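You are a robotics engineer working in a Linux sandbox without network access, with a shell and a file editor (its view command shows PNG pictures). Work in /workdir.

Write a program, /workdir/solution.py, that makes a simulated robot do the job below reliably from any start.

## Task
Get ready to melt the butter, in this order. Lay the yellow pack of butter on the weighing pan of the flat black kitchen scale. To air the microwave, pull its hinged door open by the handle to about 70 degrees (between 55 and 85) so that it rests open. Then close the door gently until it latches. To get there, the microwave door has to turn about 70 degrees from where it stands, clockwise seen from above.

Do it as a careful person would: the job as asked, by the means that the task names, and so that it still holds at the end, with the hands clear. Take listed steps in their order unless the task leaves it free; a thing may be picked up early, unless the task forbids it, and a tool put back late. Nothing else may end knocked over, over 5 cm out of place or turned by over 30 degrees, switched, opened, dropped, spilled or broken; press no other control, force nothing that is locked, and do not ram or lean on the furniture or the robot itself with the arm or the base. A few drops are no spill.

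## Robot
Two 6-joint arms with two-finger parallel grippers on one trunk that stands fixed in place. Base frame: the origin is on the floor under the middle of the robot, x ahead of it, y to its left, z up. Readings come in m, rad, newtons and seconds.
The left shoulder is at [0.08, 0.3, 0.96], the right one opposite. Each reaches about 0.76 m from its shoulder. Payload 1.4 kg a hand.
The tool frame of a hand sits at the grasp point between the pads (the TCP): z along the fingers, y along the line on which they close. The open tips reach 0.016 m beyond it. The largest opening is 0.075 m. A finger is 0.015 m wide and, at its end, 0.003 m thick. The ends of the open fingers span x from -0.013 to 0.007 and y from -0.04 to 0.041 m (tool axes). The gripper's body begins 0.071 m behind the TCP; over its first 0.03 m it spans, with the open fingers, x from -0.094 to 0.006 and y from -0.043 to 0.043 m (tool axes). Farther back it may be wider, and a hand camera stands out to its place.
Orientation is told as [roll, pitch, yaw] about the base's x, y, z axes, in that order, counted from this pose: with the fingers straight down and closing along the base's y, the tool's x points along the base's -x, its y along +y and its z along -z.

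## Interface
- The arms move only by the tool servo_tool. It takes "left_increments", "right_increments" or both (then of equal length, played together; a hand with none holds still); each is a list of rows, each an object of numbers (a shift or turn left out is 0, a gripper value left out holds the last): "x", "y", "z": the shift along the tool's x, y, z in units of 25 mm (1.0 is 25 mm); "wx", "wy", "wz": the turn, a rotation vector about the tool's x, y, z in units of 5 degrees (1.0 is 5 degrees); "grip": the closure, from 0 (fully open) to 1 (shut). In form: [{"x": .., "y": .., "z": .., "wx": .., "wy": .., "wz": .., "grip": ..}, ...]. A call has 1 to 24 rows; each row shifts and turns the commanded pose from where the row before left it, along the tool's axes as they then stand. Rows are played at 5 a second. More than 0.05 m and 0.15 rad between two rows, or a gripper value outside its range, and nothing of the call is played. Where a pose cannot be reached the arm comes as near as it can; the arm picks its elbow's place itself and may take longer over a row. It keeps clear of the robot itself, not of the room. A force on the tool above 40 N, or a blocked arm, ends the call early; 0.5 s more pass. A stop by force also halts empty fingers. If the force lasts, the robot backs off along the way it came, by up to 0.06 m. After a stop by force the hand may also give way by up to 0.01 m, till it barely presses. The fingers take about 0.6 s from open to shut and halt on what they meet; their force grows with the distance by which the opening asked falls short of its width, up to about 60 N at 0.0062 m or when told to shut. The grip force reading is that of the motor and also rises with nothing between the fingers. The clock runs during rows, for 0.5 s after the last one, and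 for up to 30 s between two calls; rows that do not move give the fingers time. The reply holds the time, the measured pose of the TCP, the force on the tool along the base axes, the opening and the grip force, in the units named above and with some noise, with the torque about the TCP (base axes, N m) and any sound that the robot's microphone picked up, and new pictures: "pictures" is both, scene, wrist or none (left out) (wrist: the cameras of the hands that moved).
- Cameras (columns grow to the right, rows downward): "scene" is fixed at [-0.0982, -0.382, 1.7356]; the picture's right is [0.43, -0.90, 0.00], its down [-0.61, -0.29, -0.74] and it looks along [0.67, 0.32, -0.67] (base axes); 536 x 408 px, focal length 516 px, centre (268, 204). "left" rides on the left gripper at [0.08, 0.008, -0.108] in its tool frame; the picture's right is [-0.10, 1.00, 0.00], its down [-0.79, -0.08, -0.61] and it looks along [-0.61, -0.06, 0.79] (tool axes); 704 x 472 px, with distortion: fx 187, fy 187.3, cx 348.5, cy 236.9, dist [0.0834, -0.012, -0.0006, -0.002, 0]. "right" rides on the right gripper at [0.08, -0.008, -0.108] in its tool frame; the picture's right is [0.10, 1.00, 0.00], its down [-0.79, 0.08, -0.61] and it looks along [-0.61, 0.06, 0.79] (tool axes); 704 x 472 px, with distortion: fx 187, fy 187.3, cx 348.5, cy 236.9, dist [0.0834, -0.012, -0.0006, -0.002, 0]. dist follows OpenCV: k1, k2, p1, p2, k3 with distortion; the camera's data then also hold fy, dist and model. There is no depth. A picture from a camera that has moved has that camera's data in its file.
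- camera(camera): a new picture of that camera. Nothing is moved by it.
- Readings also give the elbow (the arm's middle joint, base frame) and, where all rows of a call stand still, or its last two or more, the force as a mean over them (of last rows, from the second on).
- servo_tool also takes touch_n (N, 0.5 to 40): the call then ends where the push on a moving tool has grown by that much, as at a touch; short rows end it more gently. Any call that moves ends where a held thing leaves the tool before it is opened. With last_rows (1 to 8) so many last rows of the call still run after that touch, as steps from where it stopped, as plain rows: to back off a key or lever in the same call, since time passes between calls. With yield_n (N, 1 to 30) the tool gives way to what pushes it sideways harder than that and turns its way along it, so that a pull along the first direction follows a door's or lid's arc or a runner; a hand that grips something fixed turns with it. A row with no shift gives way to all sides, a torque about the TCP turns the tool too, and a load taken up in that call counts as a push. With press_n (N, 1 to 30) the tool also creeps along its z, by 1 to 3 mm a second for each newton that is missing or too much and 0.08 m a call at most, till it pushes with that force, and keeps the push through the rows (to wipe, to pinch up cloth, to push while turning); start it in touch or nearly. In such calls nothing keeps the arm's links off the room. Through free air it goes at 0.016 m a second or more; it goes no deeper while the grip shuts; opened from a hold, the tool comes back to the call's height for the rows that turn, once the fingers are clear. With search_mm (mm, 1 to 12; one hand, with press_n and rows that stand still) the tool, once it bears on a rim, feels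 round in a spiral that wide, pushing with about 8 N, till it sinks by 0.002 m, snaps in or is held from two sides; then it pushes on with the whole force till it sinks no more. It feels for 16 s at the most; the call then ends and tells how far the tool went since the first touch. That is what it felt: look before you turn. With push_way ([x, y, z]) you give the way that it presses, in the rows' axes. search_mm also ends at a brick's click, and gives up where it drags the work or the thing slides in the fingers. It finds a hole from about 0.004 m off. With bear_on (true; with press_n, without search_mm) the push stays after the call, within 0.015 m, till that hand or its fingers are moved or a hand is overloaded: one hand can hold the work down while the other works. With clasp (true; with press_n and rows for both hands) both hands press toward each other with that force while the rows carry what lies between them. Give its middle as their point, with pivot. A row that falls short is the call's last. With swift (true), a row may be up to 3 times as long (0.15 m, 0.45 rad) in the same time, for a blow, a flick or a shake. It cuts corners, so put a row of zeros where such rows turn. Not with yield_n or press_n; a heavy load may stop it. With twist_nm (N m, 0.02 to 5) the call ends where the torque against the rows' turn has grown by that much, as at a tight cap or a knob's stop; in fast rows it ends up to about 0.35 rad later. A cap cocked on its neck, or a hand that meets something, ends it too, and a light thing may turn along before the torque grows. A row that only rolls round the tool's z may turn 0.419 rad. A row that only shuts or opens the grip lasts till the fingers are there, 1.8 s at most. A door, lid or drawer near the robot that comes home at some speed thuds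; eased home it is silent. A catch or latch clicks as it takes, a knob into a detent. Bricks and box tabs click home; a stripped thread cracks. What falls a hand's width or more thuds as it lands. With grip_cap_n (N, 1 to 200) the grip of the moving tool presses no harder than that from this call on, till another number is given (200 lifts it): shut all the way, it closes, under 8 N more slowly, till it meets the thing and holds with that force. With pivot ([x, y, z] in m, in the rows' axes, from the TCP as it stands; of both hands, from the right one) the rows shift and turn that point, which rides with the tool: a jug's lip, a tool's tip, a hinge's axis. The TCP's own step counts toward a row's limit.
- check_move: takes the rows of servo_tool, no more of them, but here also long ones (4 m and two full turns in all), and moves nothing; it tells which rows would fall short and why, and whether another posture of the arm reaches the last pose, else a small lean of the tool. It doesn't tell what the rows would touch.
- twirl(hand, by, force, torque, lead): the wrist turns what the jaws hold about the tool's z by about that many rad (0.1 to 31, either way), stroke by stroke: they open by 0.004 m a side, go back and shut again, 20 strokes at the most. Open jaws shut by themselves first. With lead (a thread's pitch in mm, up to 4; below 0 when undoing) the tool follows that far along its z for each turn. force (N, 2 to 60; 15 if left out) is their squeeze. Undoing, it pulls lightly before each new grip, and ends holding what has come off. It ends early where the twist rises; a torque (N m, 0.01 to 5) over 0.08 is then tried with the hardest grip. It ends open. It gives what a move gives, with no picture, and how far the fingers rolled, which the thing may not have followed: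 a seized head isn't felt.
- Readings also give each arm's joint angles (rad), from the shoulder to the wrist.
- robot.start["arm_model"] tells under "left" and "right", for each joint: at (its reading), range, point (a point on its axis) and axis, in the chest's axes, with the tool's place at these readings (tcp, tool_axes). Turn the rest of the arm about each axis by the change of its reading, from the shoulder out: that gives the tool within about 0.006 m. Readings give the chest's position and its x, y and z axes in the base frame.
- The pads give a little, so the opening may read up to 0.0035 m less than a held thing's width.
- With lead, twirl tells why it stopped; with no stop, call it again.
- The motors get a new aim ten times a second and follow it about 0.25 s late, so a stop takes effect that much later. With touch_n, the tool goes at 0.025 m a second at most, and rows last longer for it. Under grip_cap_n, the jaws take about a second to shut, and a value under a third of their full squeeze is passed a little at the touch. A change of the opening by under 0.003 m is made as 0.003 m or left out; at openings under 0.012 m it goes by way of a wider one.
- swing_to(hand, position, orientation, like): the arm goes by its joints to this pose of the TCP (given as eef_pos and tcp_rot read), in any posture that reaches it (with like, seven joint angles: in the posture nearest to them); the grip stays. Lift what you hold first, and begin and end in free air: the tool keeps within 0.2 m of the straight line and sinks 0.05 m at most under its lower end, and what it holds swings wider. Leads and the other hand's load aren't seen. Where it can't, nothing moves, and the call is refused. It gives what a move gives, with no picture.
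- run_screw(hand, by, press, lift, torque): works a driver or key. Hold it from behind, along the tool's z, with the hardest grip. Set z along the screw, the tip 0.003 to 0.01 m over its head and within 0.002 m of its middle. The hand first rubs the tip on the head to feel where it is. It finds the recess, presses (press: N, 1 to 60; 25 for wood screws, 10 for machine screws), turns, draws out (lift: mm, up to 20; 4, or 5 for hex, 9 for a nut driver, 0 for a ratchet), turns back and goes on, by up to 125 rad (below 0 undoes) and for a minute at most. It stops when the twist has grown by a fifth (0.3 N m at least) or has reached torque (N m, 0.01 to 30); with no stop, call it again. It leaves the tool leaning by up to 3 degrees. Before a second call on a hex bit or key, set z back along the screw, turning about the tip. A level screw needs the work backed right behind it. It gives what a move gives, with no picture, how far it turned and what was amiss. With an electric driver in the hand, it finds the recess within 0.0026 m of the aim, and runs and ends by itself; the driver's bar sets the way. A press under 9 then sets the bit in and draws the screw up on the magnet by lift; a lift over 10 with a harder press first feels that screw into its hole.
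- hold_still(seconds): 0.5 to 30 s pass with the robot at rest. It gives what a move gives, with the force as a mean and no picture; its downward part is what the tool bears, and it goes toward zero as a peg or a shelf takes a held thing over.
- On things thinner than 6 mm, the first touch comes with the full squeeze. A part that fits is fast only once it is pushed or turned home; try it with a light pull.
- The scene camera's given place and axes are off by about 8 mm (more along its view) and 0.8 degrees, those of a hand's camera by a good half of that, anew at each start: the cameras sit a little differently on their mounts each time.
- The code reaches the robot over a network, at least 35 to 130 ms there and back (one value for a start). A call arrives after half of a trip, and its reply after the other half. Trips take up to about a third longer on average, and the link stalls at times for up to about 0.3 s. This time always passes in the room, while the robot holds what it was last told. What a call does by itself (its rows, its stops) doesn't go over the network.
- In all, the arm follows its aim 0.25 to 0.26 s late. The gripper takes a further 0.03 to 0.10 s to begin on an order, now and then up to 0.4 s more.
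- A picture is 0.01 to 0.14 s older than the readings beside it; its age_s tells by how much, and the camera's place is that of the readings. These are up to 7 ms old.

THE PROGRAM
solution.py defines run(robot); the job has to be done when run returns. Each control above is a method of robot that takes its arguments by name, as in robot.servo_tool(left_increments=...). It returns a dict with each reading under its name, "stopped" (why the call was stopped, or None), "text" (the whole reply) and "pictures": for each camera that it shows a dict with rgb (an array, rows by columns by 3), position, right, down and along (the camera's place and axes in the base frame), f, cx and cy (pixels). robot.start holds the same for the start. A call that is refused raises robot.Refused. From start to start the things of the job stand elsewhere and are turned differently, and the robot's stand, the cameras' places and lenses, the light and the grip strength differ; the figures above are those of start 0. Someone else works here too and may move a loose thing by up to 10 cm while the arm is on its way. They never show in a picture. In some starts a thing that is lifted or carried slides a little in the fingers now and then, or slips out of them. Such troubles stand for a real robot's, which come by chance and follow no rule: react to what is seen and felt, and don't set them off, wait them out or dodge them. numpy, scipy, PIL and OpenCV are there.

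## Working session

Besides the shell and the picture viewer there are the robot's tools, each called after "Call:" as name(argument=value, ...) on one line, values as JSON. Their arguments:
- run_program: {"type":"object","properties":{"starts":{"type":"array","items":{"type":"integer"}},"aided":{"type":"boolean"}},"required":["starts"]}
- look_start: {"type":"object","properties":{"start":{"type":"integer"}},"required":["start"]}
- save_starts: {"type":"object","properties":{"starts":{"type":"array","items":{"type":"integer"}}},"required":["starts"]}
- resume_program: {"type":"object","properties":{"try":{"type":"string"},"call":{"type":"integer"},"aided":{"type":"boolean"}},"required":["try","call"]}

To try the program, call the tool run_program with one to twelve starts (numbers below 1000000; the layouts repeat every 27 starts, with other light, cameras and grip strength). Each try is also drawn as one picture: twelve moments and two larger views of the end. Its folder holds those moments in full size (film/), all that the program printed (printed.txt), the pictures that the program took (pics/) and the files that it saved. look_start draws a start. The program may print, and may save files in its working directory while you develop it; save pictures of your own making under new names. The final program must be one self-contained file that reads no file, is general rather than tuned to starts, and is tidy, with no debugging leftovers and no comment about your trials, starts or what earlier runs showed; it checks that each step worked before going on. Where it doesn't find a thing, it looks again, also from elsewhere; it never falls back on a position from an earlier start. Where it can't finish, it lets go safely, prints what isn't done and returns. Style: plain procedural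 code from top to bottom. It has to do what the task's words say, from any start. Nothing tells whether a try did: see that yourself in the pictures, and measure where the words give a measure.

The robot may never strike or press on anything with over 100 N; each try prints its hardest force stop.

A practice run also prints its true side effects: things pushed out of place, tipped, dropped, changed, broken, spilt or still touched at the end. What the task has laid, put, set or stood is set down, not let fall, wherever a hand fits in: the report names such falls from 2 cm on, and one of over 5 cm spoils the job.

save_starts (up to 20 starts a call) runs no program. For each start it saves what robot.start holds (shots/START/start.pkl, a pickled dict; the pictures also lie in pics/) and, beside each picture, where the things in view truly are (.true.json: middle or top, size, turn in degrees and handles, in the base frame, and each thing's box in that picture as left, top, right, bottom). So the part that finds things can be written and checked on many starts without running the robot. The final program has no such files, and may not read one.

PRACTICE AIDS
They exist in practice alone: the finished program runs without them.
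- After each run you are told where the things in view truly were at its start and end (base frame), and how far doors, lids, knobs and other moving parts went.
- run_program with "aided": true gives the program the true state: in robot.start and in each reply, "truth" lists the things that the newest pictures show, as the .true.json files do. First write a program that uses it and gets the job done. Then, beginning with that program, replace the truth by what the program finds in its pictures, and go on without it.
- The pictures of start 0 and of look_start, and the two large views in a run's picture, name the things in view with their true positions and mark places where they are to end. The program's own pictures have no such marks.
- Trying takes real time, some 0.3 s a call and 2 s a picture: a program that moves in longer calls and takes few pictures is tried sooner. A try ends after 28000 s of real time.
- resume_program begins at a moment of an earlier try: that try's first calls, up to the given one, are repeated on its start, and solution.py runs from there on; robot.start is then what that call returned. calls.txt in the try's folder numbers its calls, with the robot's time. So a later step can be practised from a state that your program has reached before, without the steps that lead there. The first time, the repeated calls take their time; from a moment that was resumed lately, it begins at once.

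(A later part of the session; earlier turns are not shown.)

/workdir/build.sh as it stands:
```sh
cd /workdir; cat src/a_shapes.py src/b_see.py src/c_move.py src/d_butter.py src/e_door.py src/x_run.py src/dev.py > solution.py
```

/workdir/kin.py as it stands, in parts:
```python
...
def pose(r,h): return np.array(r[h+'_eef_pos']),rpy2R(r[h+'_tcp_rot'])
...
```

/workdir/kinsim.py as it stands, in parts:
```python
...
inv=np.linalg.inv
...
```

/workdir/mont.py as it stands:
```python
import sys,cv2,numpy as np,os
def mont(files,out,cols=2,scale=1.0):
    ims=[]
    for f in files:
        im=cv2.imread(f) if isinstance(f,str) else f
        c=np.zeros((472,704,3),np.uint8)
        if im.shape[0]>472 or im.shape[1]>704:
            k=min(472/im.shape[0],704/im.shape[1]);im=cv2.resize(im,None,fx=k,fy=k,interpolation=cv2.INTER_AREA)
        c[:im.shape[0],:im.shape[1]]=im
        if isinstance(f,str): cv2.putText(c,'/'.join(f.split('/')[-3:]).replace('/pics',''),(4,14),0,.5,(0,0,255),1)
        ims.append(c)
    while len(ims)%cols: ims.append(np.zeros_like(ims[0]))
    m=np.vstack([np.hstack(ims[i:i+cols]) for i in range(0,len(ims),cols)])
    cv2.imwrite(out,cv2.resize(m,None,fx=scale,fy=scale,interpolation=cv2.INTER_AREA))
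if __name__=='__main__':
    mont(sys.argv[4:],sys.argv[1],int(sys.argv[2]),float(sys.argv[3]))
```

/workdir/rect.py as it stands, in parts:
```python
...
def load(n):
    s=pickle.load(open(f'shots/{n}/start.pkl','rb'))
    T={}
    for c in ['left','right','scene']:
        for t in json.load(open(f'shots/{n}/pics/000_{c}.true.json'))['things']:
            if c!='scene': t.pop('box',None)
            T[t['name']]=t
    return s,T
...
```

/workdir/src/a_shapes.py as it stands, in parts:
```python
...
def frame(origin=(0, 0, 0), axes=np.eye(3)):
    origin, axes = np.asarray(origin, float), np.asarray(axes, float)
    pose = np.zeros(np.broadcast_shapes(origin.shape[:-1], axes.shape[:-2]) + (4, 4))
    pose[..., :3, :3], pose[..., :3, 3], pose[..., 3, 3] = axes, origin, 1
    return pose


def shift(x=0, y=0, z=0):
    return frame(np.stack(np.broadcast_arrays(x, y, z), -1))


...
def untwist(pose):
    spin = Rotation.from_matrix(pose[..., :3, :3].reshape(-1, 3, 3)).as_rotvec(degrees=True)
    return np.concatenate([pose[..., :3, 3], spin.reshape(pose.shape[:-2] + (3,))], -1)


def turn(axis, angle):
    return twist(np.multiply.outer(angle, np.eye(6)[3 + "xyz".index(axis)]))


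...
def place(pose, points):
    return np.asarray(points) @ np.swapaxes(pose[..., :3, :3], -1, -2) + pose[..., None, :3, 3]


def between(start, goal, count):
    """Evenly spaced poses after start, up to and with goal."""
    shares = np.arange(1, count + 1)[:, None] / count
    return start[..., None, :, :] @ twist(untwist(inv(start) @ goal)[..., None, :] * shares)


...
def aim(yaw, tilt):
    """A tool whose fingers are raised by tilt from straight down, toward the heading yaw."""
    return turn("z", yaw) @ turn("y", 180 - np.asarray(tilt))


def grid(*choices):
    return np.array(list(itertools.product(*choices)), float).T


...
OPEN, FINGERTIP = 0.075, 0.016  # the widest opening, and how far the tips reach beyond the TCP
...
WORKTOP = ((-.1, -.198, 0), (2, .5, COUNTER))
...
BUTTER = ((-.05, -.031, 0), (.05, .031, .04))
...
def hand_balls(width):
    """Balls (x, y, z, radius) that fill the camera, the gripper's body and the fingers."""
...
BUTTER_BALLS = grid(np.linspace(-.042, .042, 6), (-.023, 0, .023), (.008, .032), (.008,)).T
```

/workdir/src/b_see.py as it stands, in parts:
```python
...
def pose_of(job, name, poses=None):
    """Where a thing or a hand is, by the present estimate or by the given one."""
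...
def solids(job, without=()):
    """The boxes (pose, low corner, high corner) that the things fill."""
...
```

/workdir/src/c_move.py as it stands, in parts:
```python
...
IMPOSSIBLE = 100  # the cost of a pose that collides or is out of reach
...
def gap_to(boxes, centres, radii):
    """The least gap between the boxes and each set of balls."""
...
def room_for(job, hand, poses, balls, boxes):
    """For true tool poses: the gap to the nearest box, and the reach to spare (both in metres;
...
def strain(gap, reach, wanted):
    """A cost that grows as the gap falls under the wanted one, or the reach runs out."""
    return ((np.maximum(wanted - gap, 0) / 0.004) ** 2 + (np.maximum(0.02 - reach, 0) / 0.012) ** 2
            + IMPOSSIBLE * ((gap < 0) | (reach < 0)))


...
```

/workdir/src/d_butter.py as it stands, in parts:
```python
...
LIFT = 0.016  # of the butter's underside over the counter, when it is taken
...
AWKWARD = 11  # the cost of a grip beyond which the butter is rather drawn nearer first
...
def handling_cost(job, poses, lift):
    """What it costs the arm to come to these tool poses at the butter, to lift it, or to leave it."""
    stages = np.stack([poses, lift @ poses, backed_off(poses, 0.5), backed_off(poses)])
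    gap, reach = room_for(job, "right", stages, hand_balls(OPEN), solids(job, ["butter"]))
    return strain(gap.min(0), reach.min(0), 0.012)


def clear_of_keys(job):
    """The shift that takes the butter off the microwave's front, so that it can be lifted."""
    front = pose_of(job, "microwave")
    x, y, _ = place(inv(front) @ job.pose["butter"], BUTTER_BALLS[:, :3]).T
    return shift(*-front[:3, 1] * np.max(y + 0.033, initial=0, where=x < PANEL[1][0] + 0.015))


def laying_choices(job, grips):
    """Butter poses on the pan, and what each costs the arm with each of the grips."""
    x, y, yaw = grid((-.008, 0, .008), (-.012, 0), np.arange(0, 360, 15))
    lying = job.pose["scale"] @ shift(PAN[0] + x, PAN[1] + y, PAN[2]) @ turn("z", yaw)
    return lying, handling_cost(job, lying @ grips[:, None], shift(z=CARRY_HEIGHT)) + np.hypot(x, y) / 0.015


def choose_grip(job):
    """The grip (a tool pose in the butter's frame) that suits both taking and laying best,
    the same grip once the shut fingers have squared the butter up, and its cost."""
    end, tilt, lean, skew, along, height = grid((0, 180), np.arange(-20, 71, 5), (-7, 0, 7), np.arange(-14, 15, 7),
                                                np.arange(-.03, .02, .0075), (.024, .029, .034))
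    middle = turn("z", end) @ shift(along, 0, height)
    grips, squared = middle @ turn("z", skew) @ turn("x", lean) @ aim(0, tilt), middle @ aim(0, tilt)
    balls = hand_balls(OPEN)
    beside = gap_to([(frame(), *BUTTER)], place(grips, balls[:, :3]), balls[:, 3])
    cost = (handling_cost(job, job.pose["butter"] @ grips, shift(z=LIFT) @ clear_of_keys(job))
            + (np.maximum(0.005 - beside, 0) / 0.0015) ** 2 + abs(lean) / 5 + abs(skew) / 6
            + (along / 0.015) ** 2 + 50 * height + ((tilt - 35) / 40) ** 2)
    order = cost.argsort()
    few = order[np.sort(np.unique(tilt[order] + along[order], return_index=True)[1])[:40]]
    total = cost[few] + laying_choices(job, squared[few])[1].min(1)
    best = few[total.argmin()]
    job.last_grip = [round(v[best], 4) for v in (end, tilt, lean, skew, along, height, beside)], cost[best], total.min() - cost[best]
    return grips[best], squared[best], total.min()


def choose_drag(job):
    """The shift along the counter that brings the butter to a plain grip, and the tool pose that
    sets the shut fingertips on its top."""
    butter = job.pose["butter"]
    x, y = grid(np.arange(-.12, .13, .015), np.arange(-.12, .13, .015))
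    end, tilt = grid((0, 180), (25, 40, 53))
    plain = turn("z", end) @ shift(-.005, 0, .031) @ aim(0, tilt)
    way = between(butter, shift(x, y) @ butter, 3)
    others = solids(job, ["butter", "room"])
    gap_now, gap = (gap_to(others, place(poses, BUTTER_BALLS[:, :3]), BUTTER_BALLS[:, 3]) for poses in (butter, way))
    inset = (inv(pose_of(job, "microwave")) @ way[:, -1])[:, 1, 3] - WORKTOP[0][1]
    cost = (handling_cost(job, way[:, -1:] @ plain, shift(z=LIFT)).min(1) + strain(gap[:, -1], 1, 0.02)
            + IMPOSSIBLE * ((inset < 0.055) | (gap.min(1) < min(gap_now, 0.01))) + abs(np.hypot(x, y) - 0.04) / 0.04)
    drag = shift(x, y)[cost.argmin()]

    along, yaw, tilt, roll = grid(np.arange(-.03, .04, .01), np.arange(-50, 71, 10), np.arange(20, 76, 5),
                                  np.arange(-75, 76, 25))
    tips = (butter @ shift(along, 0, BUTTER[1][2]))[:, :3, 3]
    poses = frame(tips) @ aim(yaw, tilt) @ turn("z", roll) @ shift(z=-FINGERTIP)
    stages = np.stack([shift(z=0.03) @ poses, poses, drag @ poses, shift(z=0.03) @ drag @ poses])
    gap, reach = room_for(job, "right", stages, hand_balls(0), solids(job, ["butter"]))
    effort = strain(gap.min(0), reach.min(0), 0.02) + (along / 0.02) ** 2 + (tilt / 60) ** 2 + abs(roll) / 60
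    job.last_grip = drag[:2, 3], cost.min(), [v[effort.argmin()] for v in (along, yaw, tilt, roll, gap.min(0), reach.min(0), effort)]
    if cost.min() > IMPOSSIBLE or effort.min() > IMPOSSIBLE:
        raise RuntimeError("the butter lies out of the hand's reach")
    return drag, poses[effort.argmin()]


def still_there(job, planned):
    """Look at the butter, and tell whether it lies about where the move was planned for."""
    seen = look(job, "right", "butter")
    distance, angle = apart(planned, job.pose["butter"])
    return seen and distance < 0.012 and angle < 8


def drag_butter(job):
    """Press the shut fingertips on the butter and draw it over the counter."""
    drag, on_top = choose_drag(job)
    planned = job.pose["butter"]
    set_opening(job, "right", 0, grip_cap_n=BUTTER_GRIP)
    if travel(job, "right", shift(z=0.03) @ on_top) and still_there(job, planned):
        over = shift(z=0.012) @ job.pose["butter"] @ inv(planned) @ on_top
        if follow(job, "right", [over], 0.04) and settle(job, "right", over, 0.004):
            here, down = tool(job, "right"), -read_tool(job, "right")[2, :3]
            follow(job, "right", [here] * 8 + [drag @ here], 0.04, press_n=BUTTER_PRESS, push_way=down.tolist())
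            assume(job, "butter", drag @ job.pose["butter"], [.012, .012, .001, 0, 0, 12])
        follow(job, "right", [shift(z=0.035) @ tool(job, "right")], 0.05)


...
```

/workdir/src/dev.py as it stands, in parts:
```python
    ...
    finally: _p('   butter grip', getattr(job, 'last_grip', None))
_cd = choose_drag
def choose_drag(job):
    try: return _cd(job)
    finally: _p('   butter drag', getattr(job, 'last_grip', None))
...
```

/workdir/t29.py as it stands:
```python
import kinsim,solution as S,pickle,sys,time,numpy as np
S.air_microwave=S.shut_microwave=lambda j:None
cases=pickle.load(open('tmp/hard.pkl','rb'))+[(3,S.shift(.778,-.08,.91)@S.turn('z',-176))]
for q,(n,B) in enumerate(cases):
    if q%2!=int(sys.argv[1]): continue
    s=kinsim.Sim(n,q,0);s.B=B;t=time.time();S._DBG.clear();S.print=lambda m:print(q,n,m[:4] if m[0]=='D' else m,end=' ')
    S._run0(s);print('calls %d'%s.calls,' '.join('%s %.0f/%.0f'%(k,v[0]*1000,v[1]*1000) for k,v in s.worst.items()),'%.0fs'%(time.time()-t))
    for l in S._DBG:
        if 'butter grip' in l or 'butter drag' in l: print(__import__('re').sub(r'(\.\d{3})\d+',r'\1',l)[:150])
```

```bash
cd /workdir && python - <<'E'
p='src/d_butter.py';s=open(p).read()
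old=s[s.index('def choose_grip('):s.index('    along, yaw, tilt, roll = grid(')]
new='''def grip_choices(tilts, offsets, heights):
    """Grips (tool poses in the butter's frame), the same once the shut fingers have squared the
    butter up, and how awkward each is in itself."""
    end, lean, skew, tilt, along, height = grid((0, 180), (-7, 0, 7), np.arange(-14, 15, 7), tilts, offsets, heights)
    middle = shift(along, 0, height) @ aim(0, tilt)
    grips = turn("z", end) @ shift(along, 0, height) @ turn("z", skew) @ turn("x", lean) @ aim(0, tilt)
    balls = hand_balls(OPEN)
    beside = gap_to([(frame(), *BUTTER)], place(grips, balls[:, :3]), balls[:, 3])
    cost = ((np.maximum(0.005 - beside, 0) / 0.0015) ** 2 + abs(lean) / 5 + abs(skew) / 6
            + (along / 0.015) ** 2 + 50 * height + ((tilt - 35) / 40) ** 2)
    fair = cost < AWKWARD
    return grips[fair], (turn("z", end) @ middle)[fair], cost[fair]


def choose_grip(job):
    """The grip that suits both taking and laying best, the same grip squared up, and its cost."""
    grips, squared, cost = grip_choices(np.arange(-20, 71, 5), np.arange(-.03, .02, .0075), (.024, .029, .034))
    cost += handling_cost(job, job.pose["butter"] @ grips, shift(z=LIFT) @ clear_of_keys(job))
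    order = cost.argsort()
    few = order[np.sort(np.unique(squared[order].round(4), axis=0, return_index=True)[1])[:60]]
    total = cost[few] + laying_choices(job, squared[few])[1].min(1)
    best = few[total.argmin()]
    job.last_grip = untwist(inv(squared[best]) @ grips[best])[3:].round(), squared[best][:3, 3], np.degrees(np.arccos(-squared[best][2, 2])).round(), cost[best], total.min() - cost[best]
    return grips[best], squared[best], total.min()


def choose_drag(job):
    """The shift along the counter that brings the butter to where it is easy to take."""
    x, y = grid(np.arange(-.12, .13, .02), np.arange(-.12, .13, .02))
    way = between(job.pose["butter"], shift(x, y) @ job.pose["butter"], 3)
    gap_now, gap = (gap_to(solids(job, ["butter", "room"]), place(poses, BUTTER_BALLS[:, :3]), BUTTER_BALLS[:, 3])
                    for poses in (job.pose["butter"], way))
    inset = (inv(pose_of(job, "microwave")) @ way[:, -1])[:, 1, 3] - WORKTOP[0][1]
    free = (inset > 0.055) & (gap.min(1) > min(gap_now, 0.01) - 0.001)
    grips, _, awkwardness = grip_choices((10, 30, 45, 55), (-.0075, .0075), (.032,))
    cost = strain(gap[:, -1], 1, 0.02) + abs(np.hypot(x, y) - 0.04) / 0.04 + 10 * IMPOSSIBLE * ~free
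    cost[free] += (awkwardness + handling_cost(job, way[free, -1:] @ grips, shift(z=LIFT))).min(1)
    job.last_grip = x[cost.argmin()], y[cost.argmin()], cost.min()
    if cost.min() > IMPOSSIBLE:
        raise RuntimeError("there is no place where the hand can take the butter")
    return shift(x, y)[cost.argmin()]


def choose_touch(job, drag):
    """The tool pose that sets the shut fingertips on the butter's top, with room for the drag."""
'''
s=s.replace(old,new)
old=s[s.index('    tips = (butter @'):s.index('def still_there(')]
new='''    tips = (job.pose["butter"] @ shift(along, 0, BUTTER[1][2]))[:, :3, 3]
    poses = frame(tips) @ aim(yaw, tilt) @ turn("z", roll) @ shift(z=-FINGERTIP)
    stages = np.stack([shift(z=0.03) @ poses, poses, drag @ poses, shift(z=0.03) @ drag @ poses])
    gap, reach = room_for(job, "right", stages, hand_balls(0), solids(job, ["butter"]))
    cost = strain(gap.min(0), reach.min(0), 0.02) + (along / 0.02) ** 2 + (tilt / 60) ** 2 + abs(roll) / 60
    job.last_grip = job.last_grip, [round(v[cost.argmin()], 3) for v in (along, yaw, tilt, roll, gap.min(0), reach.min(0), cost)]
    if cost.min() > IMPOSSIBLE:
        raise RuntimeError("the butter lies out of the hand's reach")
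    return poses[cost.argmin()]


'''
s=s.replace(old,new)
s=s.replace('''    drag, on_top = choose_drag(job)
    planned = job.pose["butter"]
''','''    planned, drag = job.pose["butter"], choose_drag(job)
    on_top = choose_touch(job, drag)
''')
open(p,'w').write(s)
p='src/dev.py';s=open(p).read()
s=s.replace("""_cd = choose_drag
def choose_drag(job):
    try: return _cd(job)""","""_cd = choose_touch
def choose_touch(job, drag):
    try: return _cd(job, drag)""")
open(p,'w').write(s)
E
sh build.sh;(timeout 500 python t29.py 0 > tmp/k0.txt 2>&1 & timeout 500 python t29.py 1 > tmp/k1.txt 2>&1; wait; cat tmp/k0.txt tmp/k1.txt | sed 's/array//g;s/  */ /g' | cut -c1-150 )
```

```text
0 14 Done calls 20 find_mr 38/20 travelr 19/15 drag_br 21/20 take_br 11/15 carry 14/41 set_bur 13/83 27s
 butter grip (([-13., -0., -6.]), ([ 0.022, -0. , 0.034 ]), 65.0, 375.736, 8.125)
 butter drag ((-0.12, -0.099, 5.307), [0.0, 10.0, 60.0, -50.0, 0.026, 0.018, 1.874])
 butter grip (([ 0., -0., 0.]), ([0. , 0. , 0.029]), 55.0, 1.976, 0.0)
2 17 Done calls 20 find_mr 31/21 travelr 23/36 drag_br 23/40 take_br 14/36 carry 16/40 set_bur 12/26 31s
 butter grip (([10., 0., -2.]), ([-0.022, 0. , 0.029 ]), 55.0, 122.376, 0.0)
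 butter drag ((-0.039, 0.020, 2.030), [0.0, -20.0, 50.0, 0.0, 0.023, 0.037, 0.694])
 butter grip (([0., 0., 0.]), ([0. , 0. , 0.029]), 45.0, 1.512, 0.0)
4 3 Done calls 20 find_mr 39/21 travelr 22/21 drag_br 21/22 take_br 15/22 carry 15/33 set_bur 13/53 20s
 butter grip (([ 2., -0., 10.]), ([ 0.03 , -0. , 0.029]), 55.0, 122.864, 0.0)
 butter drag ((-0.079, 2.775e-17, 3.099), [0.0, 0.0, 70.0, 50.0, 0.021, 0.021, 2.194])
 butter grip (([ 0., -0., 0.]), ([0. , 0. , 0.029]), 55.0, 1.700, 0.0)
6 19 Done calls 20 find_mr 37/21 travelr 19/14 drag_br 19/20 take_br 15/14 carry 13/66 set_bur 13/126 30s
 butter grip (([-15., 1., -2.]), ([0. , 0. , 0.029]), 55.0, 116.530, 0.0)
 butter drag ((-0.079, -0.059, 4.913), [0.0, -30.0, 45.0, 0.0, 0.019, 0.017, 0.651])
 butter grip (([-6., 0., -4.]), ([0. , 0. , 0.029]), 55.0, 3.201, 0.0)
8 25 Done calls 20 find_mr 36/21 travelr 26/13 drag_br 36/28 take_br 21/13 carry 16/29 set_bur 11/75 29s
 butter grip (([-15., 1., -2.]), ([0. , 0. , 0.029]), 55.0, 119.516, 0.0)
 butter drag ((-0.079, -0.039, 5.830), [0.0, -10.0, 45.0, 0.0, 0.036, 0.025, 0.562])
 butter grip (([-6., 0., -3.]), ([-0.007, 0. , 0.034 ]), 60.0, 3.841, 0.0)
10 3 Done calls 20 find_mr 35/21 travelr 23/24 drag_br 28/25 take_br 13/17 carry 13/28 set_bur 13/48 21s
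 butter grip (([ 3., -0., 10.]), ([ 0.03 , -0. , 0.034]), 60.0, 131.835, 0.0)
 butter drag ((-0.079, -0.019, 3.260), [0.0, 0.0, 75.0, 50.0, 0.028, 0.024, 2.396])
 butter grip (([ 0., -0., 0.]), ([ 0.007, -0. , 0.029 ]), 55.0, 2.000, 0.0)
1 3 Done calls 20 find_mr 33/21 travelr 23/15 drag_br 22/17 take_br 14/18 carry 12/30 set_bur 14/73 21s
 butter grip (([-3., -0., 6.]), ([ 0.03 , -0. , 0.034]), 65.0, 9.372, 8.125)
 butter drag ((-0.059, -0.059, 3.228), [0.01, 10.0, 70.0, 25.0, 0.022, 0.015, 2.187])
 butter grip (([ 0., -0., 0.]), ([ 0.007, -0. , 0.034 ]), 55.0, 2.218, 0.0)
3 21 Done calls 20 find_mr 38/19 travelr 22/33 drag_br 22/43 take_br 12/33 carry 16/54 set_bur 11/39 41s
 butter grip (([11., -0., 8.]), ([-0.03 , 0. , 0.034]), 55.0, 127.667, 0.0)
 butter drag ((-0.039, 0.040, 2.326), [0.0, -50.0, 50.0, 0.0, 0.022, 0.041, 0.694])
 butter grip (([0., 0., 0.]), ([0. , 0. , 0.029]), 35.0, 1.450, 0.0)
5 6 Done calls 19 find_mr 68/21 travelr 20/16 drag_br 19/50 take_br 9/16 carry 15/65 set_bur 7/37 31s
 butter grip (([-15., 1., -5.]), ([0.007, 0. , 0.024 ]), 45.0, 146.505, 0.570)
 butter drag ((-0.059, 0.080, 7.001), [0.0, 0.0, 45.0, 0.0, 0.019, 0.107, 0.588])
 butter grip (([10., 0., -0.]), ([-0.007, 0. , 0.029 ]), 45.0, 5.727, 0.0)
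7 17 Done calls 20 find_mr 36/21 travelr 13/14 drag_br 19/16 take_br 13/32 carry 14/49 set_bur 13/39 27s
 butter grip (([13., -0., 6.]), ([-0.007, 0. , 0.034 ]), 65.0, 175.634, 8.125)
 butter drag ((-0.12, -0.019, 4.021), [0.0, 10.0, 55.0, 0.0, 0.02, 0.014, 1.121])
 butter grip (([ 0., -0., 0.]), ([0. , 0. , 0.029]), 50.0, 1.590, 0.0)
9 0 Done calls 19 find_mr 38/21 travelr 22/18 drag_br 22/20 take_br 14/21 carry 12/31 set_bur 12/43 29s
 butter grip (([12., -0., 7.]), ([0. , 0. , 0.034]), 60.0, 144.020, 0.0)
 butter drag ((-0.099, 2.775e-17, 3.412), [0.0, 10.0, 60.0, -50.0, 0.022, 0.018, 1.87])
 butter grip (([-0., 0., 0.]), ([0. , 0. , 0.029]), 45.0, 1.512, 0.0)
11 3 Done calls 20 find_mr 26/21 travelr 24/24 drag_br 19/25 take_br 13/13 carry 18/22 set_bur 11/90 16s
 butter grip (([-6., 0., -3.]), ([ 0.03 , -0. , 0.034]), 60.0, 131.101, 0.0)
 butter drag ((-0.079, 2.775e-17, 3.518), [0.0, 20.0, 70.0, -75.0, 0.019, 0.024, 2.655])
 butter grip (([ 0., -0., 0.]), ([ 0.007, -0. , 0.029 ]), 55.0, 2.268, 0.0)
```

```bash
cd /workdir && tail -5 runs/011_start3/calls.txt | cut -c1-150; ls runs | tail -8
```

```text
13 33.8 s servo_tool
14 36.4 s camera
15 40.7 s servo_tool
16 41.5 s servo_tool
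17 42.4 s servo_tool
010_start18
010_start22
011_start14
011_start18
011_start2
011_start24
011_start3
011_start8
```

Call:
resume_program(try="011_start3", call=17, aided=true)

```text
start 3: the program ran to its end; ended at 413 s after 186 calls; force stops 0; side effects: none; picture: runs/012_start3/film.png
truly, at the start (base frame, m): butter pack middle [0.731, -0.132, 0.93], turned -176.0 degrees; kitchen scale pan top [0.642, -0.43, 0.928], turned -135.0 degrees; microwave door middle [0.893, -0.078, 1.061], turned to 0.0 degrees (shut 0.0, open 100.0); kitchen scale tare button middle [0.53, -0.395, 0.929], slid to -0.0 (shut 0.0, open 0.002); oven temperature dial middle [0.576, -0.081, 0.816], turned to -0.0 degrees (shut 0.0, open 260.0); kitchen scale middle [0.629, -0.417, 0.919], turned -135.0 degrees; microwave start button middle [0.692, -0.255, 0.959], slid to -0.0 (shut 0.0, open 0.002); microwave stop button middle [0.724, -0.224, 0.959], slid to -0.0 (shut 0.0, open 0.002); microwave time dial middle [0.702, -0.233, 1.067], turned to -0.0 degrees (shut 0.0, open 330.0); oven mode dial middle [0.816, 0.159, 0.816], turned to 0.0 degrees (shut 0.0, open 270.0)
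truly, at the end (base frame, m): butter pack middle [0.648, -0.432, 0.948], turned -176.0 degrees; kitchen scale pan top [0.642, -0.43, 0.928], turned -135.0 degrees; microwave door middle [0.893, -0.078, 1.061], turned to -0.0 degrees (shut 0.0, open 100.0); kitchen scale tare button middle [0.53, -0.395, 0.929], slid to -0.0 (shut 0.0, open 0.002); kitchen scale middle [0.629, -0.417, 0.919], turned -135.0 degrees; microwave time dial middle [0.702, -0.233, 1.067], turned to -0.0 degrees (shut 0.0, open 330.0); microwave start button middle [0.692, -0.255, 0.959], slid to -0.0 (shut 0.0, open 0.002); microwave stop button middle [0.724, -0.224, 0.959], slid to -0.0 (shut 0.0, open 0.002); oven temperature dial middle [0.576, -0.081, 0.816], turned to -0.0 degrees (shut 0.0, open 260.0)
truly, parts that move: microwave door turns from 0 (shut) to 100 (open) degrees: 0 at the start, 0 to 76.9 on the way, -0 at the end; kitchen scale tare button slides from 0 (shut) to 2 (open) mm: -0 at the start, -0 to -0 on the way, -0 at the end; oven temperature dial turns from 0 (shut) to 260 (open) degrees: -0 at the start, -0 to -0 on the way, -0 at the end; microwave start button slides from 0 (shut) to 2 (open) mm: -0 at the start, -0 to -0 on the way, -0 at the end; microwave stop button slides from 0 (shut) to 2 (open) mm: -0 at the start, -0 to -0 on the way, -0 at the end; microwave time dial turns from 0 (shut) to 330 (open) degrees: -0 at the start, -0 to -0 on the way, -0 at the end; oven mode dial turns from 0 (shut) to 270 (open) degrees: 0 at the start, 0 to 0 on the way, 0 at the end; oven door turns from 0 (shut) to 88 (open) degrees: -0 at the start, -0 to -0 on the way, -0 at the end
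Done: the butter is on the scale, and the microwave is aired and latched.
```

```bash
cd /workdir && cat > sh_dbg.sh <<'E'
# compact view of a run's log
grep -v "fit \(right\|left\) \(ok\|NO\) [^ ]* chi [^ ]* [^ ]* \(right\|left\) err" runs/$1/dbg.txt | grep -v "NO.*microwave" | grep -v "settle off" | sed 's/array//g;s/  */ /g;s/ mount .*//' | sed -n "$2p" | cut -c1-${3:-150}
E
sh sh_dbg.sh 012_start3 1,75
```

```text
 #1 t43.2 right 1rows [ 0.4264 -0.1992 1.0924] F [0.5, -0.6, 1.6] w 0.0749 0.0 
 #2 t45.8 right 9rows [ 0.3712 -0.2964 1.1379] F [2.1, 1.3, 3.8] w 0.0749 0.1 
 #3 fit right ok 110/110 chi 3 0.9s microwave [1.0231 0.0533 0. ] -135.9 door -0.0 right err [ 0.4 -0.6 -0.5] [ 1. 0.3 -2.8]
 #4 t50.1 right 9rows [ 0.3798 -0.3304 1.0894] F [-4.1, 1.2, -5.0] w 0.0749 0.0 
 settled True 0.005 [ 0.9 -1. -0.1 0.3 -0.4 0.1]
 #5 fit right ok 32/33 chi 0 0.7s microwave [ 1.0208 0.0573 -0. ] -135.5 door -0.0 right err [ 0.5 -0.4 -1.1] [ 0.5 0.2 -2.9]
 #5 fit right ok 67/67 chi 4 0.5s scale [ 0.6297 -0.4185 0.9099] -135.2 
 #6 fit scene ok 66/69 chi 2 0.6s microwave [1.014 0.0657 0.0001] -134.8 door -0.0 
 #6 fit scene NO 31/64 chi 3 0.6s butter [ 0.7487 -0.0935 0.91 ] -134.8 tilt 0 
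 #6 fit scene NO 31/64 chi 2 0.5s butter [ 0.7487 -0.0935 0.91 ] -134.8 tilt 0 
 #6 fit scene NO 27/48 chi 10 0.5s butter [ 0.8164 -0.0509 0.91 ] -134.8 tilt 0 
 #6 fit scene NO 28/57 chi 7 0.5s butter [ 0.8164 -0.0509 0.91 ] -134.8 tilt 0 
 #7 t57.1 right 6rows [ 0.4225 -0.2033 1.0879] F [-5.8, -1.8, -5.0] w 0.0749 0.0 
 settled True 0.005 [ 3.1 -3.3 -0.7 -0.3 0.7 -0.1]
 #8 fit right ok 108/108 chi 0 0.7s microwave [1.0135 0.0656 0. ] -134.8 door -0.0 right err [ 2.8 0. -4.5] [ 0.3 0.4 -3.4]
 #8 fit right ok 59/64 chi 4 0.5s butter [ 0.7733 -0.0774 0.9101] -174.6 tilt 0 
 butter grip (([-3., 0., 6.]), ([ 0.03 , -0. , 0.034]), 60.0, 146.6223050786939, 0.0)
 butter drag ((-0.09999999999999999, 2.7755575615628914e-17, 3.5999999999999996), [0.0, -10.0, 75.0, 75.0, 0.023, 0.021, 2.812])
 #9 t68.2 right 3rows [ 0.4247 -0.2026 1.0895] F [-1.5, -1.5, -1.5] w 0.0 33.4 
 #10 t72.5 right 18rows [ 0.7633 -0.0795 0.9906] F [-15.6, -6.8, 0.1] w 0.0 33.2 
 #11 t73.3 right 1rows [ 0.7639 -0.0804 0.9859] F [-10.4, -4.0, 0.3] w 0.0 33.2 
 settled True 0.005 [-0.5 2.9 0.1 -0.1 -0.2 -0.1]
 #12 fit right ok 68/68 chi 2 0.6s microwave [1.0113 0.0665 0.0003] -134.5 door -0.0 right err [ 3.1 -5.8 -3.8] [ 0. 0.2 -3.9]
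 #12 fit right ok 58/64 chi 0 0.2s butter [ 0.775 -0.0794 0.9102] -175.5 tilt 0 
 #13 t76.0 right 2rows [ 0.7647 -0.079 0.9695] F [2.3, -0.9, 0.9] w 0.0 32.9 
 settled True 0.004 [ 0.7 -1.5 0. 0.4 0.1 -0.1]
 #14 t80.9 right 21rows [ 0.6796 -0.0771 0.9585] F [6.9, 1.2, 2.8] w 0.0 33.1 
 #15 t82.3 right 4rows [ 0.6767 -0.077 0.9602] F [-0.4, -1.6, -0.1] w 0.0 33.2 
 #16 fit right ok 112/113 chi 1 0.6s microwave [1.0115 0.0665 0.0004] -134.5 door -0.0 right err [ 0.7 -4.2 -3.3] [-0.2 0.1 -3.8]
 #16 fit right ok 46/51 chi 12 0.2s butter [ 0.7167 -0.0788 0.9102] -173.7 tilt 0 
 butter grip (([6., 0., 3.]), ([ 0.0225, -0. , 0.034 ]), 60.0, 6.4518705591284204, 0.0)
 #17 t90.7 right 15rows [ 0.6446 -0.0746 0.9865] F [-8.9, -4.9, -2.5] w 0.0 33.0 
 #18 t91.9 right 3rows [ 0.648 -0.0744 0.9849] F [8.2, 3.3, 1.1] w 0.0 33.1 
 #19 t93.1 right 3rows [ 0.648 -0.0751 1.0009] F [3.9, 2.9, -0.3] w 0.0 33.0 
 settled True 0.005 [ 1. 1.3 0.5 -0.2 0.3 -0.2]
 #20 t94.7 right 3rows [ 0.6482 -0.0744 1.0045] F [3.7, 2.7, 0.7] w 0.0746 0.1 
 #21 fit right ok 121/121 chi 3 0.7s microwave [1.0107 0.0665 0.0008] -134.5 door -0.0 right err [ 4.4 1. -4.8] [-0.1 0.5 -4.2]
 #21 fit right ok 58/64 chi 2 0.3s butter [ 0.7134 -0.0774 0.9106] -172.7 tilt 0 
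 #22 t98.2 right 4rows [ 0.6685 -0.0827 0.9896] F [1.0, 0.8, 0.4] w 0.0746 0.0 
 #23 t99.3 right 2rows [ 0.6722 -0.0801 0.9795] F [0.4, 0.7, 1.7] w 0.0746 0.1 
 settled True 0.004 [-3.4 1.5 -0.8 -0.4 -0.4 0. ]
 #24 fit right ok 97/101 chi 0 0.5s microwave [1.0108 0.0663 0.0008] -134.5 door -0.0 right err [ 4.4 1.7 -4.6] [-0.1 0.4 -4.2]
 #24 fit right ok 46/64 chi 0 0.2s butter [ 0.7135 -0.0776 0.9104] -172.9 tilt 0 
 #25 t102.8 right 5rows [ 0.6972 -0.0808 0.945 ] F [-11.2, -3.2, -1.2] w 0.0746 0.1 
 settled True 0.0025 [ 0.7 1.7 0.2 -0.1 -0.3 -0.1]
 #26 t104.4 right 3rows [ 0.6974 -0.0805 0.9455] F [-1.4, 0.1, 0.8] w 0.0627 27.8 
 #27 t105.6 right 3rows [ 0.6948 -0.0821 0.9476] F [-9.0, -3.8, -2.2] w 0.0627 27.1 
 #28 t106.7 right 2rows [ 0.6932 -0.0827 0.9495] F [-3.0, -1.1, -2.0] w 0.0627 27.0 
 #29 t107.7 right 2rows [ 0.6953 -0.0813 0.9514] F [7.8, 5.3, -0.8] w 0.0627 26.8 
 #30 t108.7 right 2rows [ 0.6966 -0.0824 0.9528] F [9.0, 3.8, -2.2] w 0.0627 27.4 
 #31 t109.7 right 2rows [ 0.6972 -0.0805 0.9542] F [-0.4, -0.9, -4.5] w 0.0627 26.9 
 #32 t110.5 right 1rows [ 0.6973 -0.0792 0.9596] F [-6.2, -2.7, -7.1] w 0.0627 27.3 
 settled True 0.005 [ 1.7 1.3 0.9 0. -0.2 -0.1]
 #33 fit right ok 50/53 chi 1 0.5s microwave [1.0108 0.0664 0.0008] -134.5 door -0.0 right err [ 6.4 0.8 -4.2] [-0.1 0.8 -4. ]
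 #33 fit right ok 52/55 chi 7 0.3s butter [ 0.7058 -0.0797 0.9167] -178.6 tilt 9 
 #34 t114.9 right 10rows [ 0.6937 -0.0812 0.9534] F [8.8, 3.8, -2.1] w 0.0627 27.3 
 #35 t115.8 right 1rows [ 0.6932 -0.0813 0.9521] F [-7.4, -4.4, -3.9] w 0.0627 27.1 
 #36 t117.3 right 3rows [ 0.6994 -0.0788 0.9709] F [3.8, 0.8, -2.0] w 0.0746 0.0 
 #37 t119.3 right 7rows [ 0.6447 -0.0787 1.0341] F [8.5, 3.9, 0.9] w 0.0746 0.1 
 #38 fit right ok 125/130 chi 1 0.5s microwave [1.0113 0.0678 0.0011] -134.5 door -0.0 right err [ 3. 0.4 -3.7] [-0. 0.4 -4.1]
 #38 fit right ok 55/63 chi 1 0.2s butter [ 0.713 -0.0805 0.9108] -176.5 tilt 0 
 butter grip (([6., 0., 3.]), ([ 0.015, -0. , 0.034]), 60.0, 5.43184966868902, 0.0)
 #39 t125.3 right 3rows [ 0.6462 -0.0772 1.014 ] F [-0.9, -0.2, -0.4] w 0.0746 0.0 
 #40 t126.3 right 2rows [ 0.65 -0.0806 1.0054] F [-5.2, -0.8, -1.2] w 0.0746 0.0 
 settled True 0.005 [ 0.3 -1.4 -1.3 0.3 0.2 0.3]
 #41 fit right ok 112/113 chi 1 0.5s microwave [1.0107 0.0677 0.0011] -134.5 door -0.0 right err [ 4.1 2.6 -5.6] [-0.2 0.3 -4.3]
 #41 fit right ok 58/64 chi 0 0.2s butter [ 0.7136 -0.0807 0.9108] -176.5 tilt 0 
 #42 t129.7 right 5rows [ 0.6794 -0.0842 0.9739] F [-9.0, -3.1, -1.3] w 0.0746 0.1 
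 settled True 0.004 [ 1. -0.7 0.6 -0. 0.3 0.1]
 #43 fit right ok 78/80 chi 0 0.5s microwave [1.0107 0.0676 0.0011] -134.5 door -0.0 right err [ 4.7 3. -6. ] [-0.2 0.5 -4.2]
 #43 fit right NO 39/64 chi 0 0.2s butter [ 0.7135 -0.0807 0.9108] -176.5 tilt 0 
 #43 fit right ok 47/64 chi 8 0.4s butter [ 0.7674 -0.0861 0.9057] -101.3 tilt 0 
 #44 t133.4 right 4rows [ 0.6587 -0.0812 0.9981] F [5.9, 2.8, 0.8] w 0.0746 0.1 
 #45 fit right ok 107/108 chi 3 0.5s microwave [1.0107 0.0676 0.0018] -134.6 door -0.0 right err [ 3.1 0.9 -5.6] [-0. 0.6 -4. ]
 #45 fit right NO 29/64 chi 1 0.2s butter [ 0.768 -0.0862 0.9057] -101.4 tilt 0 
```

View /workdir/runs/012_start3/film.png

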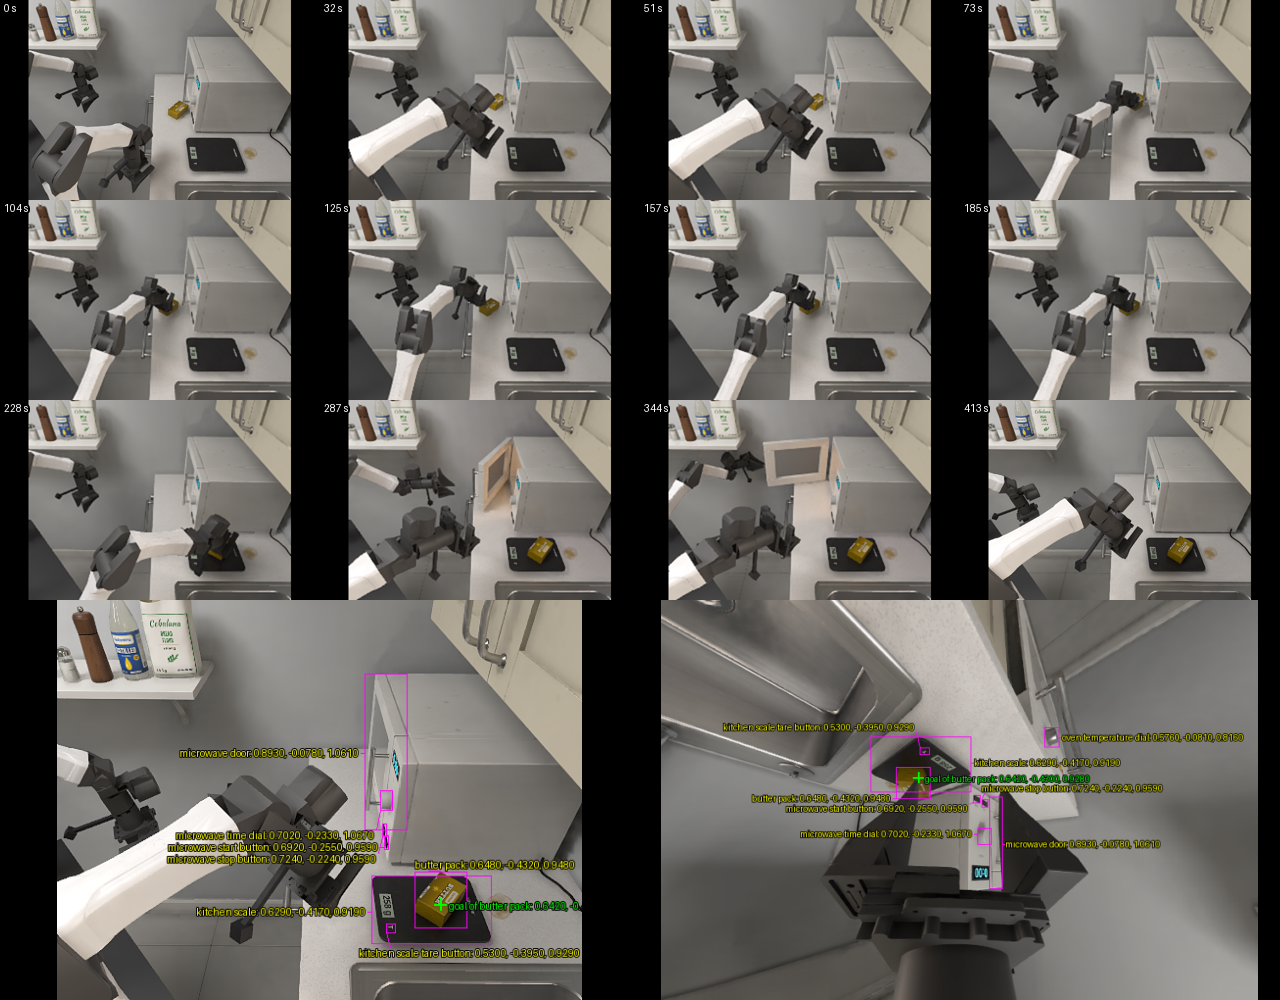

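```bash
cd /workdir && timeout 400 python replay.py runs/012_start3 > tmp/rp.txt 2>&1; python mont.py tmp/m.png 2 0.5 tmp/ov_012_start3_024.png tmp/ov_012_start3_043.png tmp/ov_012_start3_033.png tmp/ov_012_start3_045.png; sh sh_dbg.sh 012_start3 76,400 | grep -v "fit right ok.*microwave\|settled True" | awk 'NR<=200' | cut -c1-125 | grep -n "grip\|fit.*butter\|heard\|door\|False\|left.*w 0.01" | cut -c1-125 | head -70
```

```text
1: #45 fit right ok 55/64 chi 2 0.5s butter [ 0.7129 -0.08 0.9116] -176.4 tilt 0 
2: butter grip (([6., 0., 3.]), ([ 0.015, -0. , 0.034]), 60.0, 5.519225195684434, 0.0)
5: #48 fit right ok 57/64 chi 0 0.2s butter [ 0.713 -0.0801 0.9117] -176.5 tilt 0 
9: #52 fit right ok 45/64 chi 0 0.2s butter [ 0.7138 -0.0808 0.9113] -176.6 tilt 0 
18: #61 fit right ok 51/55 chi 8 0.3s butter [ 0.7047 -0.0837 0.9164] 176.9 tilt 10 
22: #65 fit right ok 56/64 chi 1 0.2s butter [ 0.713 -0.0836 0.9114] 179.5 tilt 0 
23: butter grip (([ 0., -0., 0.]), ([ 0.0225, -0. , 0.034 ]), 60.0, 4.474535883797076, 0.0)
26: #68 fit right ok 56/64 chi 0 0.2s butter [ 0.7138 -0.0839 0.9113] 179.6 tilt 0 
28: #70 fit right ok 56/64 chi 0 0.2s butter [ 0.714 -0.0836 0.9113] 180.0 tilt 0 
37: #79 fit right ok 51/54 chi 3 0.3s butter [ 0.7078 -0.084 0.918 ] -179.3 tilt 8 
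42: #84 fit right ok 56/64 chi 1 0.2s butter [ 0.7165 -0.0865 0.9114] 179.7 tilt 0 
43: butter grip (([ 3., -0., 10.]), ([ 0.015, -0. , 0.034]), 60.0, 6.138835804928898, 0.0)
46: #87 fit right ok 56/64 chi 0 0.2s butter [ 0.7168 -0.0871 0.9115] 179.7 tilt 0 
48: #89 fit right ok 47/64 chi 0 0.2s butter [ 0.7172 -0.0876 0.9113] 179.5 tilt 0 
57: #98 fit right NO 10/24 chi 3 0.3s butter [ 0.7162 -0.0854 0.9245] 173.1 tilt 7 
61: #102 fit right NO 13/24 chi 2 0.3s butter [ 0.6437 -0.4271 0.9485] -179.2 tilt 0 
67: #107 fit right ok 56/64 chi 1 0.2s butter [ 0.6468 -0.4301 0.9283] -175.3 tilt 0 
69: bar grip right ([43.0, 0.0, 1.065, 0.0], 27, ([0. , 0.0043, 0.0054, 0. ]), 0.0, 0.0, 0.07210275029553544)
84: bar grip left ([4.0, 0.0, 1.025, 0.0], 70, ([0. , 0. , 0.0054, 0.0019, 0.0002, 0. , 0. , 0. , 0. ]), 0.0, 0.0, 0.60538761
86: #127 fit left ok 199/207 chi 5 0.6s microwave [1.0127 0.0675 0.0016] -134.7 door 26.9 left err [ -6. -3.7 -10.1] [ 0.2 -0
90: #131 fit left ok 146/154 chi 0 0.6s microwave [1.0127 0.0675 0.0016] -134.7 door 26.8 left err [-5.5 -4.7 -9.7] [ 0.3 -0.
94: #135 t298.8 left 3rows [ 0.6824 -0.0106 1.0211] F [-4.0, 1.9, 0.4] w 0.0112 35.0 
95: #136 t304.3 left 24rows [0.6895 0.1547 1.02 ] F [-0.9, -2.4, 0.3] w 0.0112 34.7 
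96: #137 t306.7 left 9rows [0.7089 0.2071 1.0197] F [-10.6, -3.5, 0.7] w 0.0112 34.7 
97: #138 t310.3 left 15rows [0.7238 0.2365 1.0203] F [-1.4, -5.5, -0.2] w 0.0112 34.6 
98: #139 t311.5 left 3rows [0.7243 0.2382 1.0205] F [5.0, -6.1, 1.3] w 0.0112 34.5 
99: #140 t312.8 left 3rows [0.7248 0.2398 1.0202] F [1.2, -7.9, 0.4] w 0.0112 34.9 
103: #144 fit left ok 112/166 chi 4 0.7s microwave [1.0127 0.0675 0.0016] -134.7 door 72.0 left err [-10.4 -7.7 -8.9] [ 0.5 -
104: #144 fit left ok 127/138 chi 3 0.6s microwave [1.0129 0.0673 0.0016] -134.7 door 75.9 left err [ -6.1 -8.1 -11.2] [ 0.3 
105: #146 fit left ok 129/138 chi 0 0.6s microwave [1.0128 0.0673 0.0016] -134.7 door 76.0 left err [ -6.2 -7.8 -11.2] [ 0.3 
106: bar grip left ([-2.0, 15.0, 1.045, 0.0], 27, ([0. , 0.028, 0. , 0. ]), 0.0, 0.0, 1.2946552549610613)
108: #148 fit left ok 152/164 chi 4 0.7s microwave [1.0131 0.067 0.0015] -134.8 door 76.3 left err [-5.6 -9.2 -9.2] [ 1. 0.3 
116: #156 fit left ok 125/133 chi 1 0.6s microwave [1.013 0.067 0.0015] -134.8 door 76.4 left err [ -7.3 -6.9 -10. ] [ 0.9 0.
120: #160 t351.9 left 3rows [0.7499 0.2768 1.0451] F [-2.7, -0.8, 2.4] w 0.0117 36.8 
121: #161 t357.4 left 24rows [0.6822 0.1204 1.0435] F [-1.5, 2.3, -0.2] w 0.012 37.3 
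122: #162 t360.8 left 14rows [0.6798 0.015 1.0436] F [-4.6, 1.5, -0.2] w 0.0117 34.9 
123: #163 t363.0 left 8rows [ 0.684 -0.0091 1.0435] F [-9.5, 3.5, 1.2] w 0.0117 36.5 
127: #167 fit left ok 175/182 chi 0 0.6s microwave [1.0131 0.067 0.0015] -134.8 door 27.3 left err [-8.3 -7.9 -8.4] [ 0.8 -0.
130: bar grip right ([34.0, 0.0, 1.065, 0.0], 0, ([0.0051, 0.0046, 0. , 0. ]), 0.0, 0.0, 0.07176536784984958)
139: #180 t401.1 right 12rows [ 0.7493 -0.1577 1.0669] F [-14.9, -4.0, -2.6] w 0.0112 35.3 heard: click
145: #186 fit right ok 43/43 chi 0 0.2s butter [ 0.6494 -0.4307 0.9285] -175.4 tilt 0 
```

View /workdir/tmp/m.png

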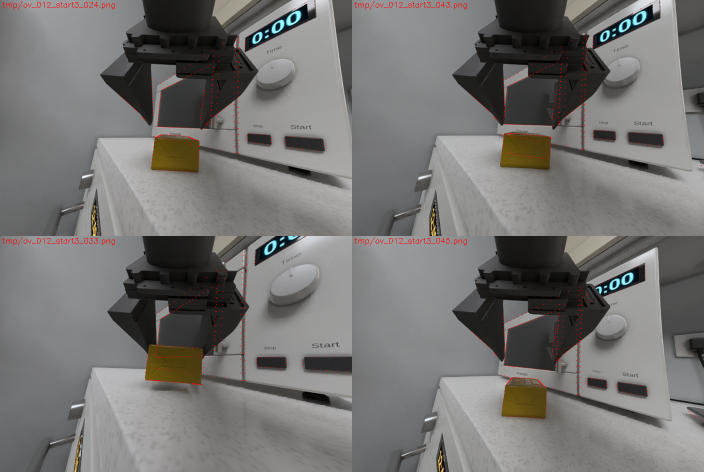

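```bash
cd /workdir && grep "#13[6-9] \|#14[0-4] t" runs/012_start3/dbg.txt | cut -c1-130; python - <<'E'
import pickle,cv2,numpy as np
log=pickle.load(open('runs/012_start3/log.pkl','rb'))
ims=[]
for i in (43,98,102):
    im=log[i][2]['pictures']['right']['rgb'][::-1,::-1];c=im[230:380,270:450].astype(np.float32);c*=130/np.median(im,(0,1))
    y=(c[...,:2].mean(2)-c[...,2])/100
    ims.append(np.vstack([np.clip(c[...,::-1],0,255),np.repeat(np.clip(y*200+30,0,255)[...,None],3,2)]))
cv2.imwrite('tmp/m.png',cv2.resize(np.hstack(ims).astype(np.uint8),None,fx=2,fy=2))
for i in range(136,147):
    t=log[i][2].get('truth') if isinstance(log[i][2],dict) else None
    if t: print(i,[ (x.get('name'),x.get('turned_to',x.get('joint'))) for x in t if 'door' in x.get('name','')][:1], [x for x in t if x.get('name')=='microwave door'][:1] if i==144 else '')
E
```

```text
  #136 t304.3 left 24rows [0.6895 0.1547 1.02  ] F [-0.9, -2.4, 0.3] w 0.0112 34.7 
  #137 t306.7 left 9rows [0.7089 0.2071 1.0197] F [-10.6, -3.5, 0.7] w 0.0112 34.7 
  #138 t310.3 left 15rows [0.7238 0.2365 1.0203] F [-1.4, -5.5, -0.2] w 0.0112 34.6 
  #139 t311.5 left 3rows [0.7243 0.2382 1.0205] F [5.0, -6.1, 1.3] w 0.0112 34.5 
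  #140 t312.8 left 3rows [0.7248 0.2398 1.0202] F [1.2, -7.9, 0.4] w 0.0112 34.9 
  #141 t314.2 left 3rows [0.7271 0.2769 1.0201] F [0.1, 1.1, 0.4] w 0.0343 0.2 
  #142 t316.6 left 9rows [0.6588 0.3279 1.0109] F [8.3, 1.1, -1.7] w 0.0343 0.0 
  #143 t318.9 left 3rows [0.659  0.3269 1.0097] F [-1.2, -0.3, 0.0] w 0.0749 0.1 
136 [('microwave door', None)] 
137 [('microwave door', None)] 
138 [('microwave door', None)] 
139 [('microwave door', None)] 
140 [('microwave door', None)] 
141 [('microwave door', None)] 
142 [('microwave door', None)] 
143 [('microwave door', None)] 
144 [('microwave door', None)] [{'name': 'microwave door', 'centre': [0.848, 0.15, 1.061], 'handles': [[0.738, 0.277, 1.061]], 'moves': 'turns', 'axis': [0.0, 0.0, -1.0], 'pivot': [1.015, 0.064, 1.055], 'now': 76.4, 'shut_open': [0.0, 100.0]}]
145 [('microwave door', None)] 
146 [('microwave door', None)] 
```

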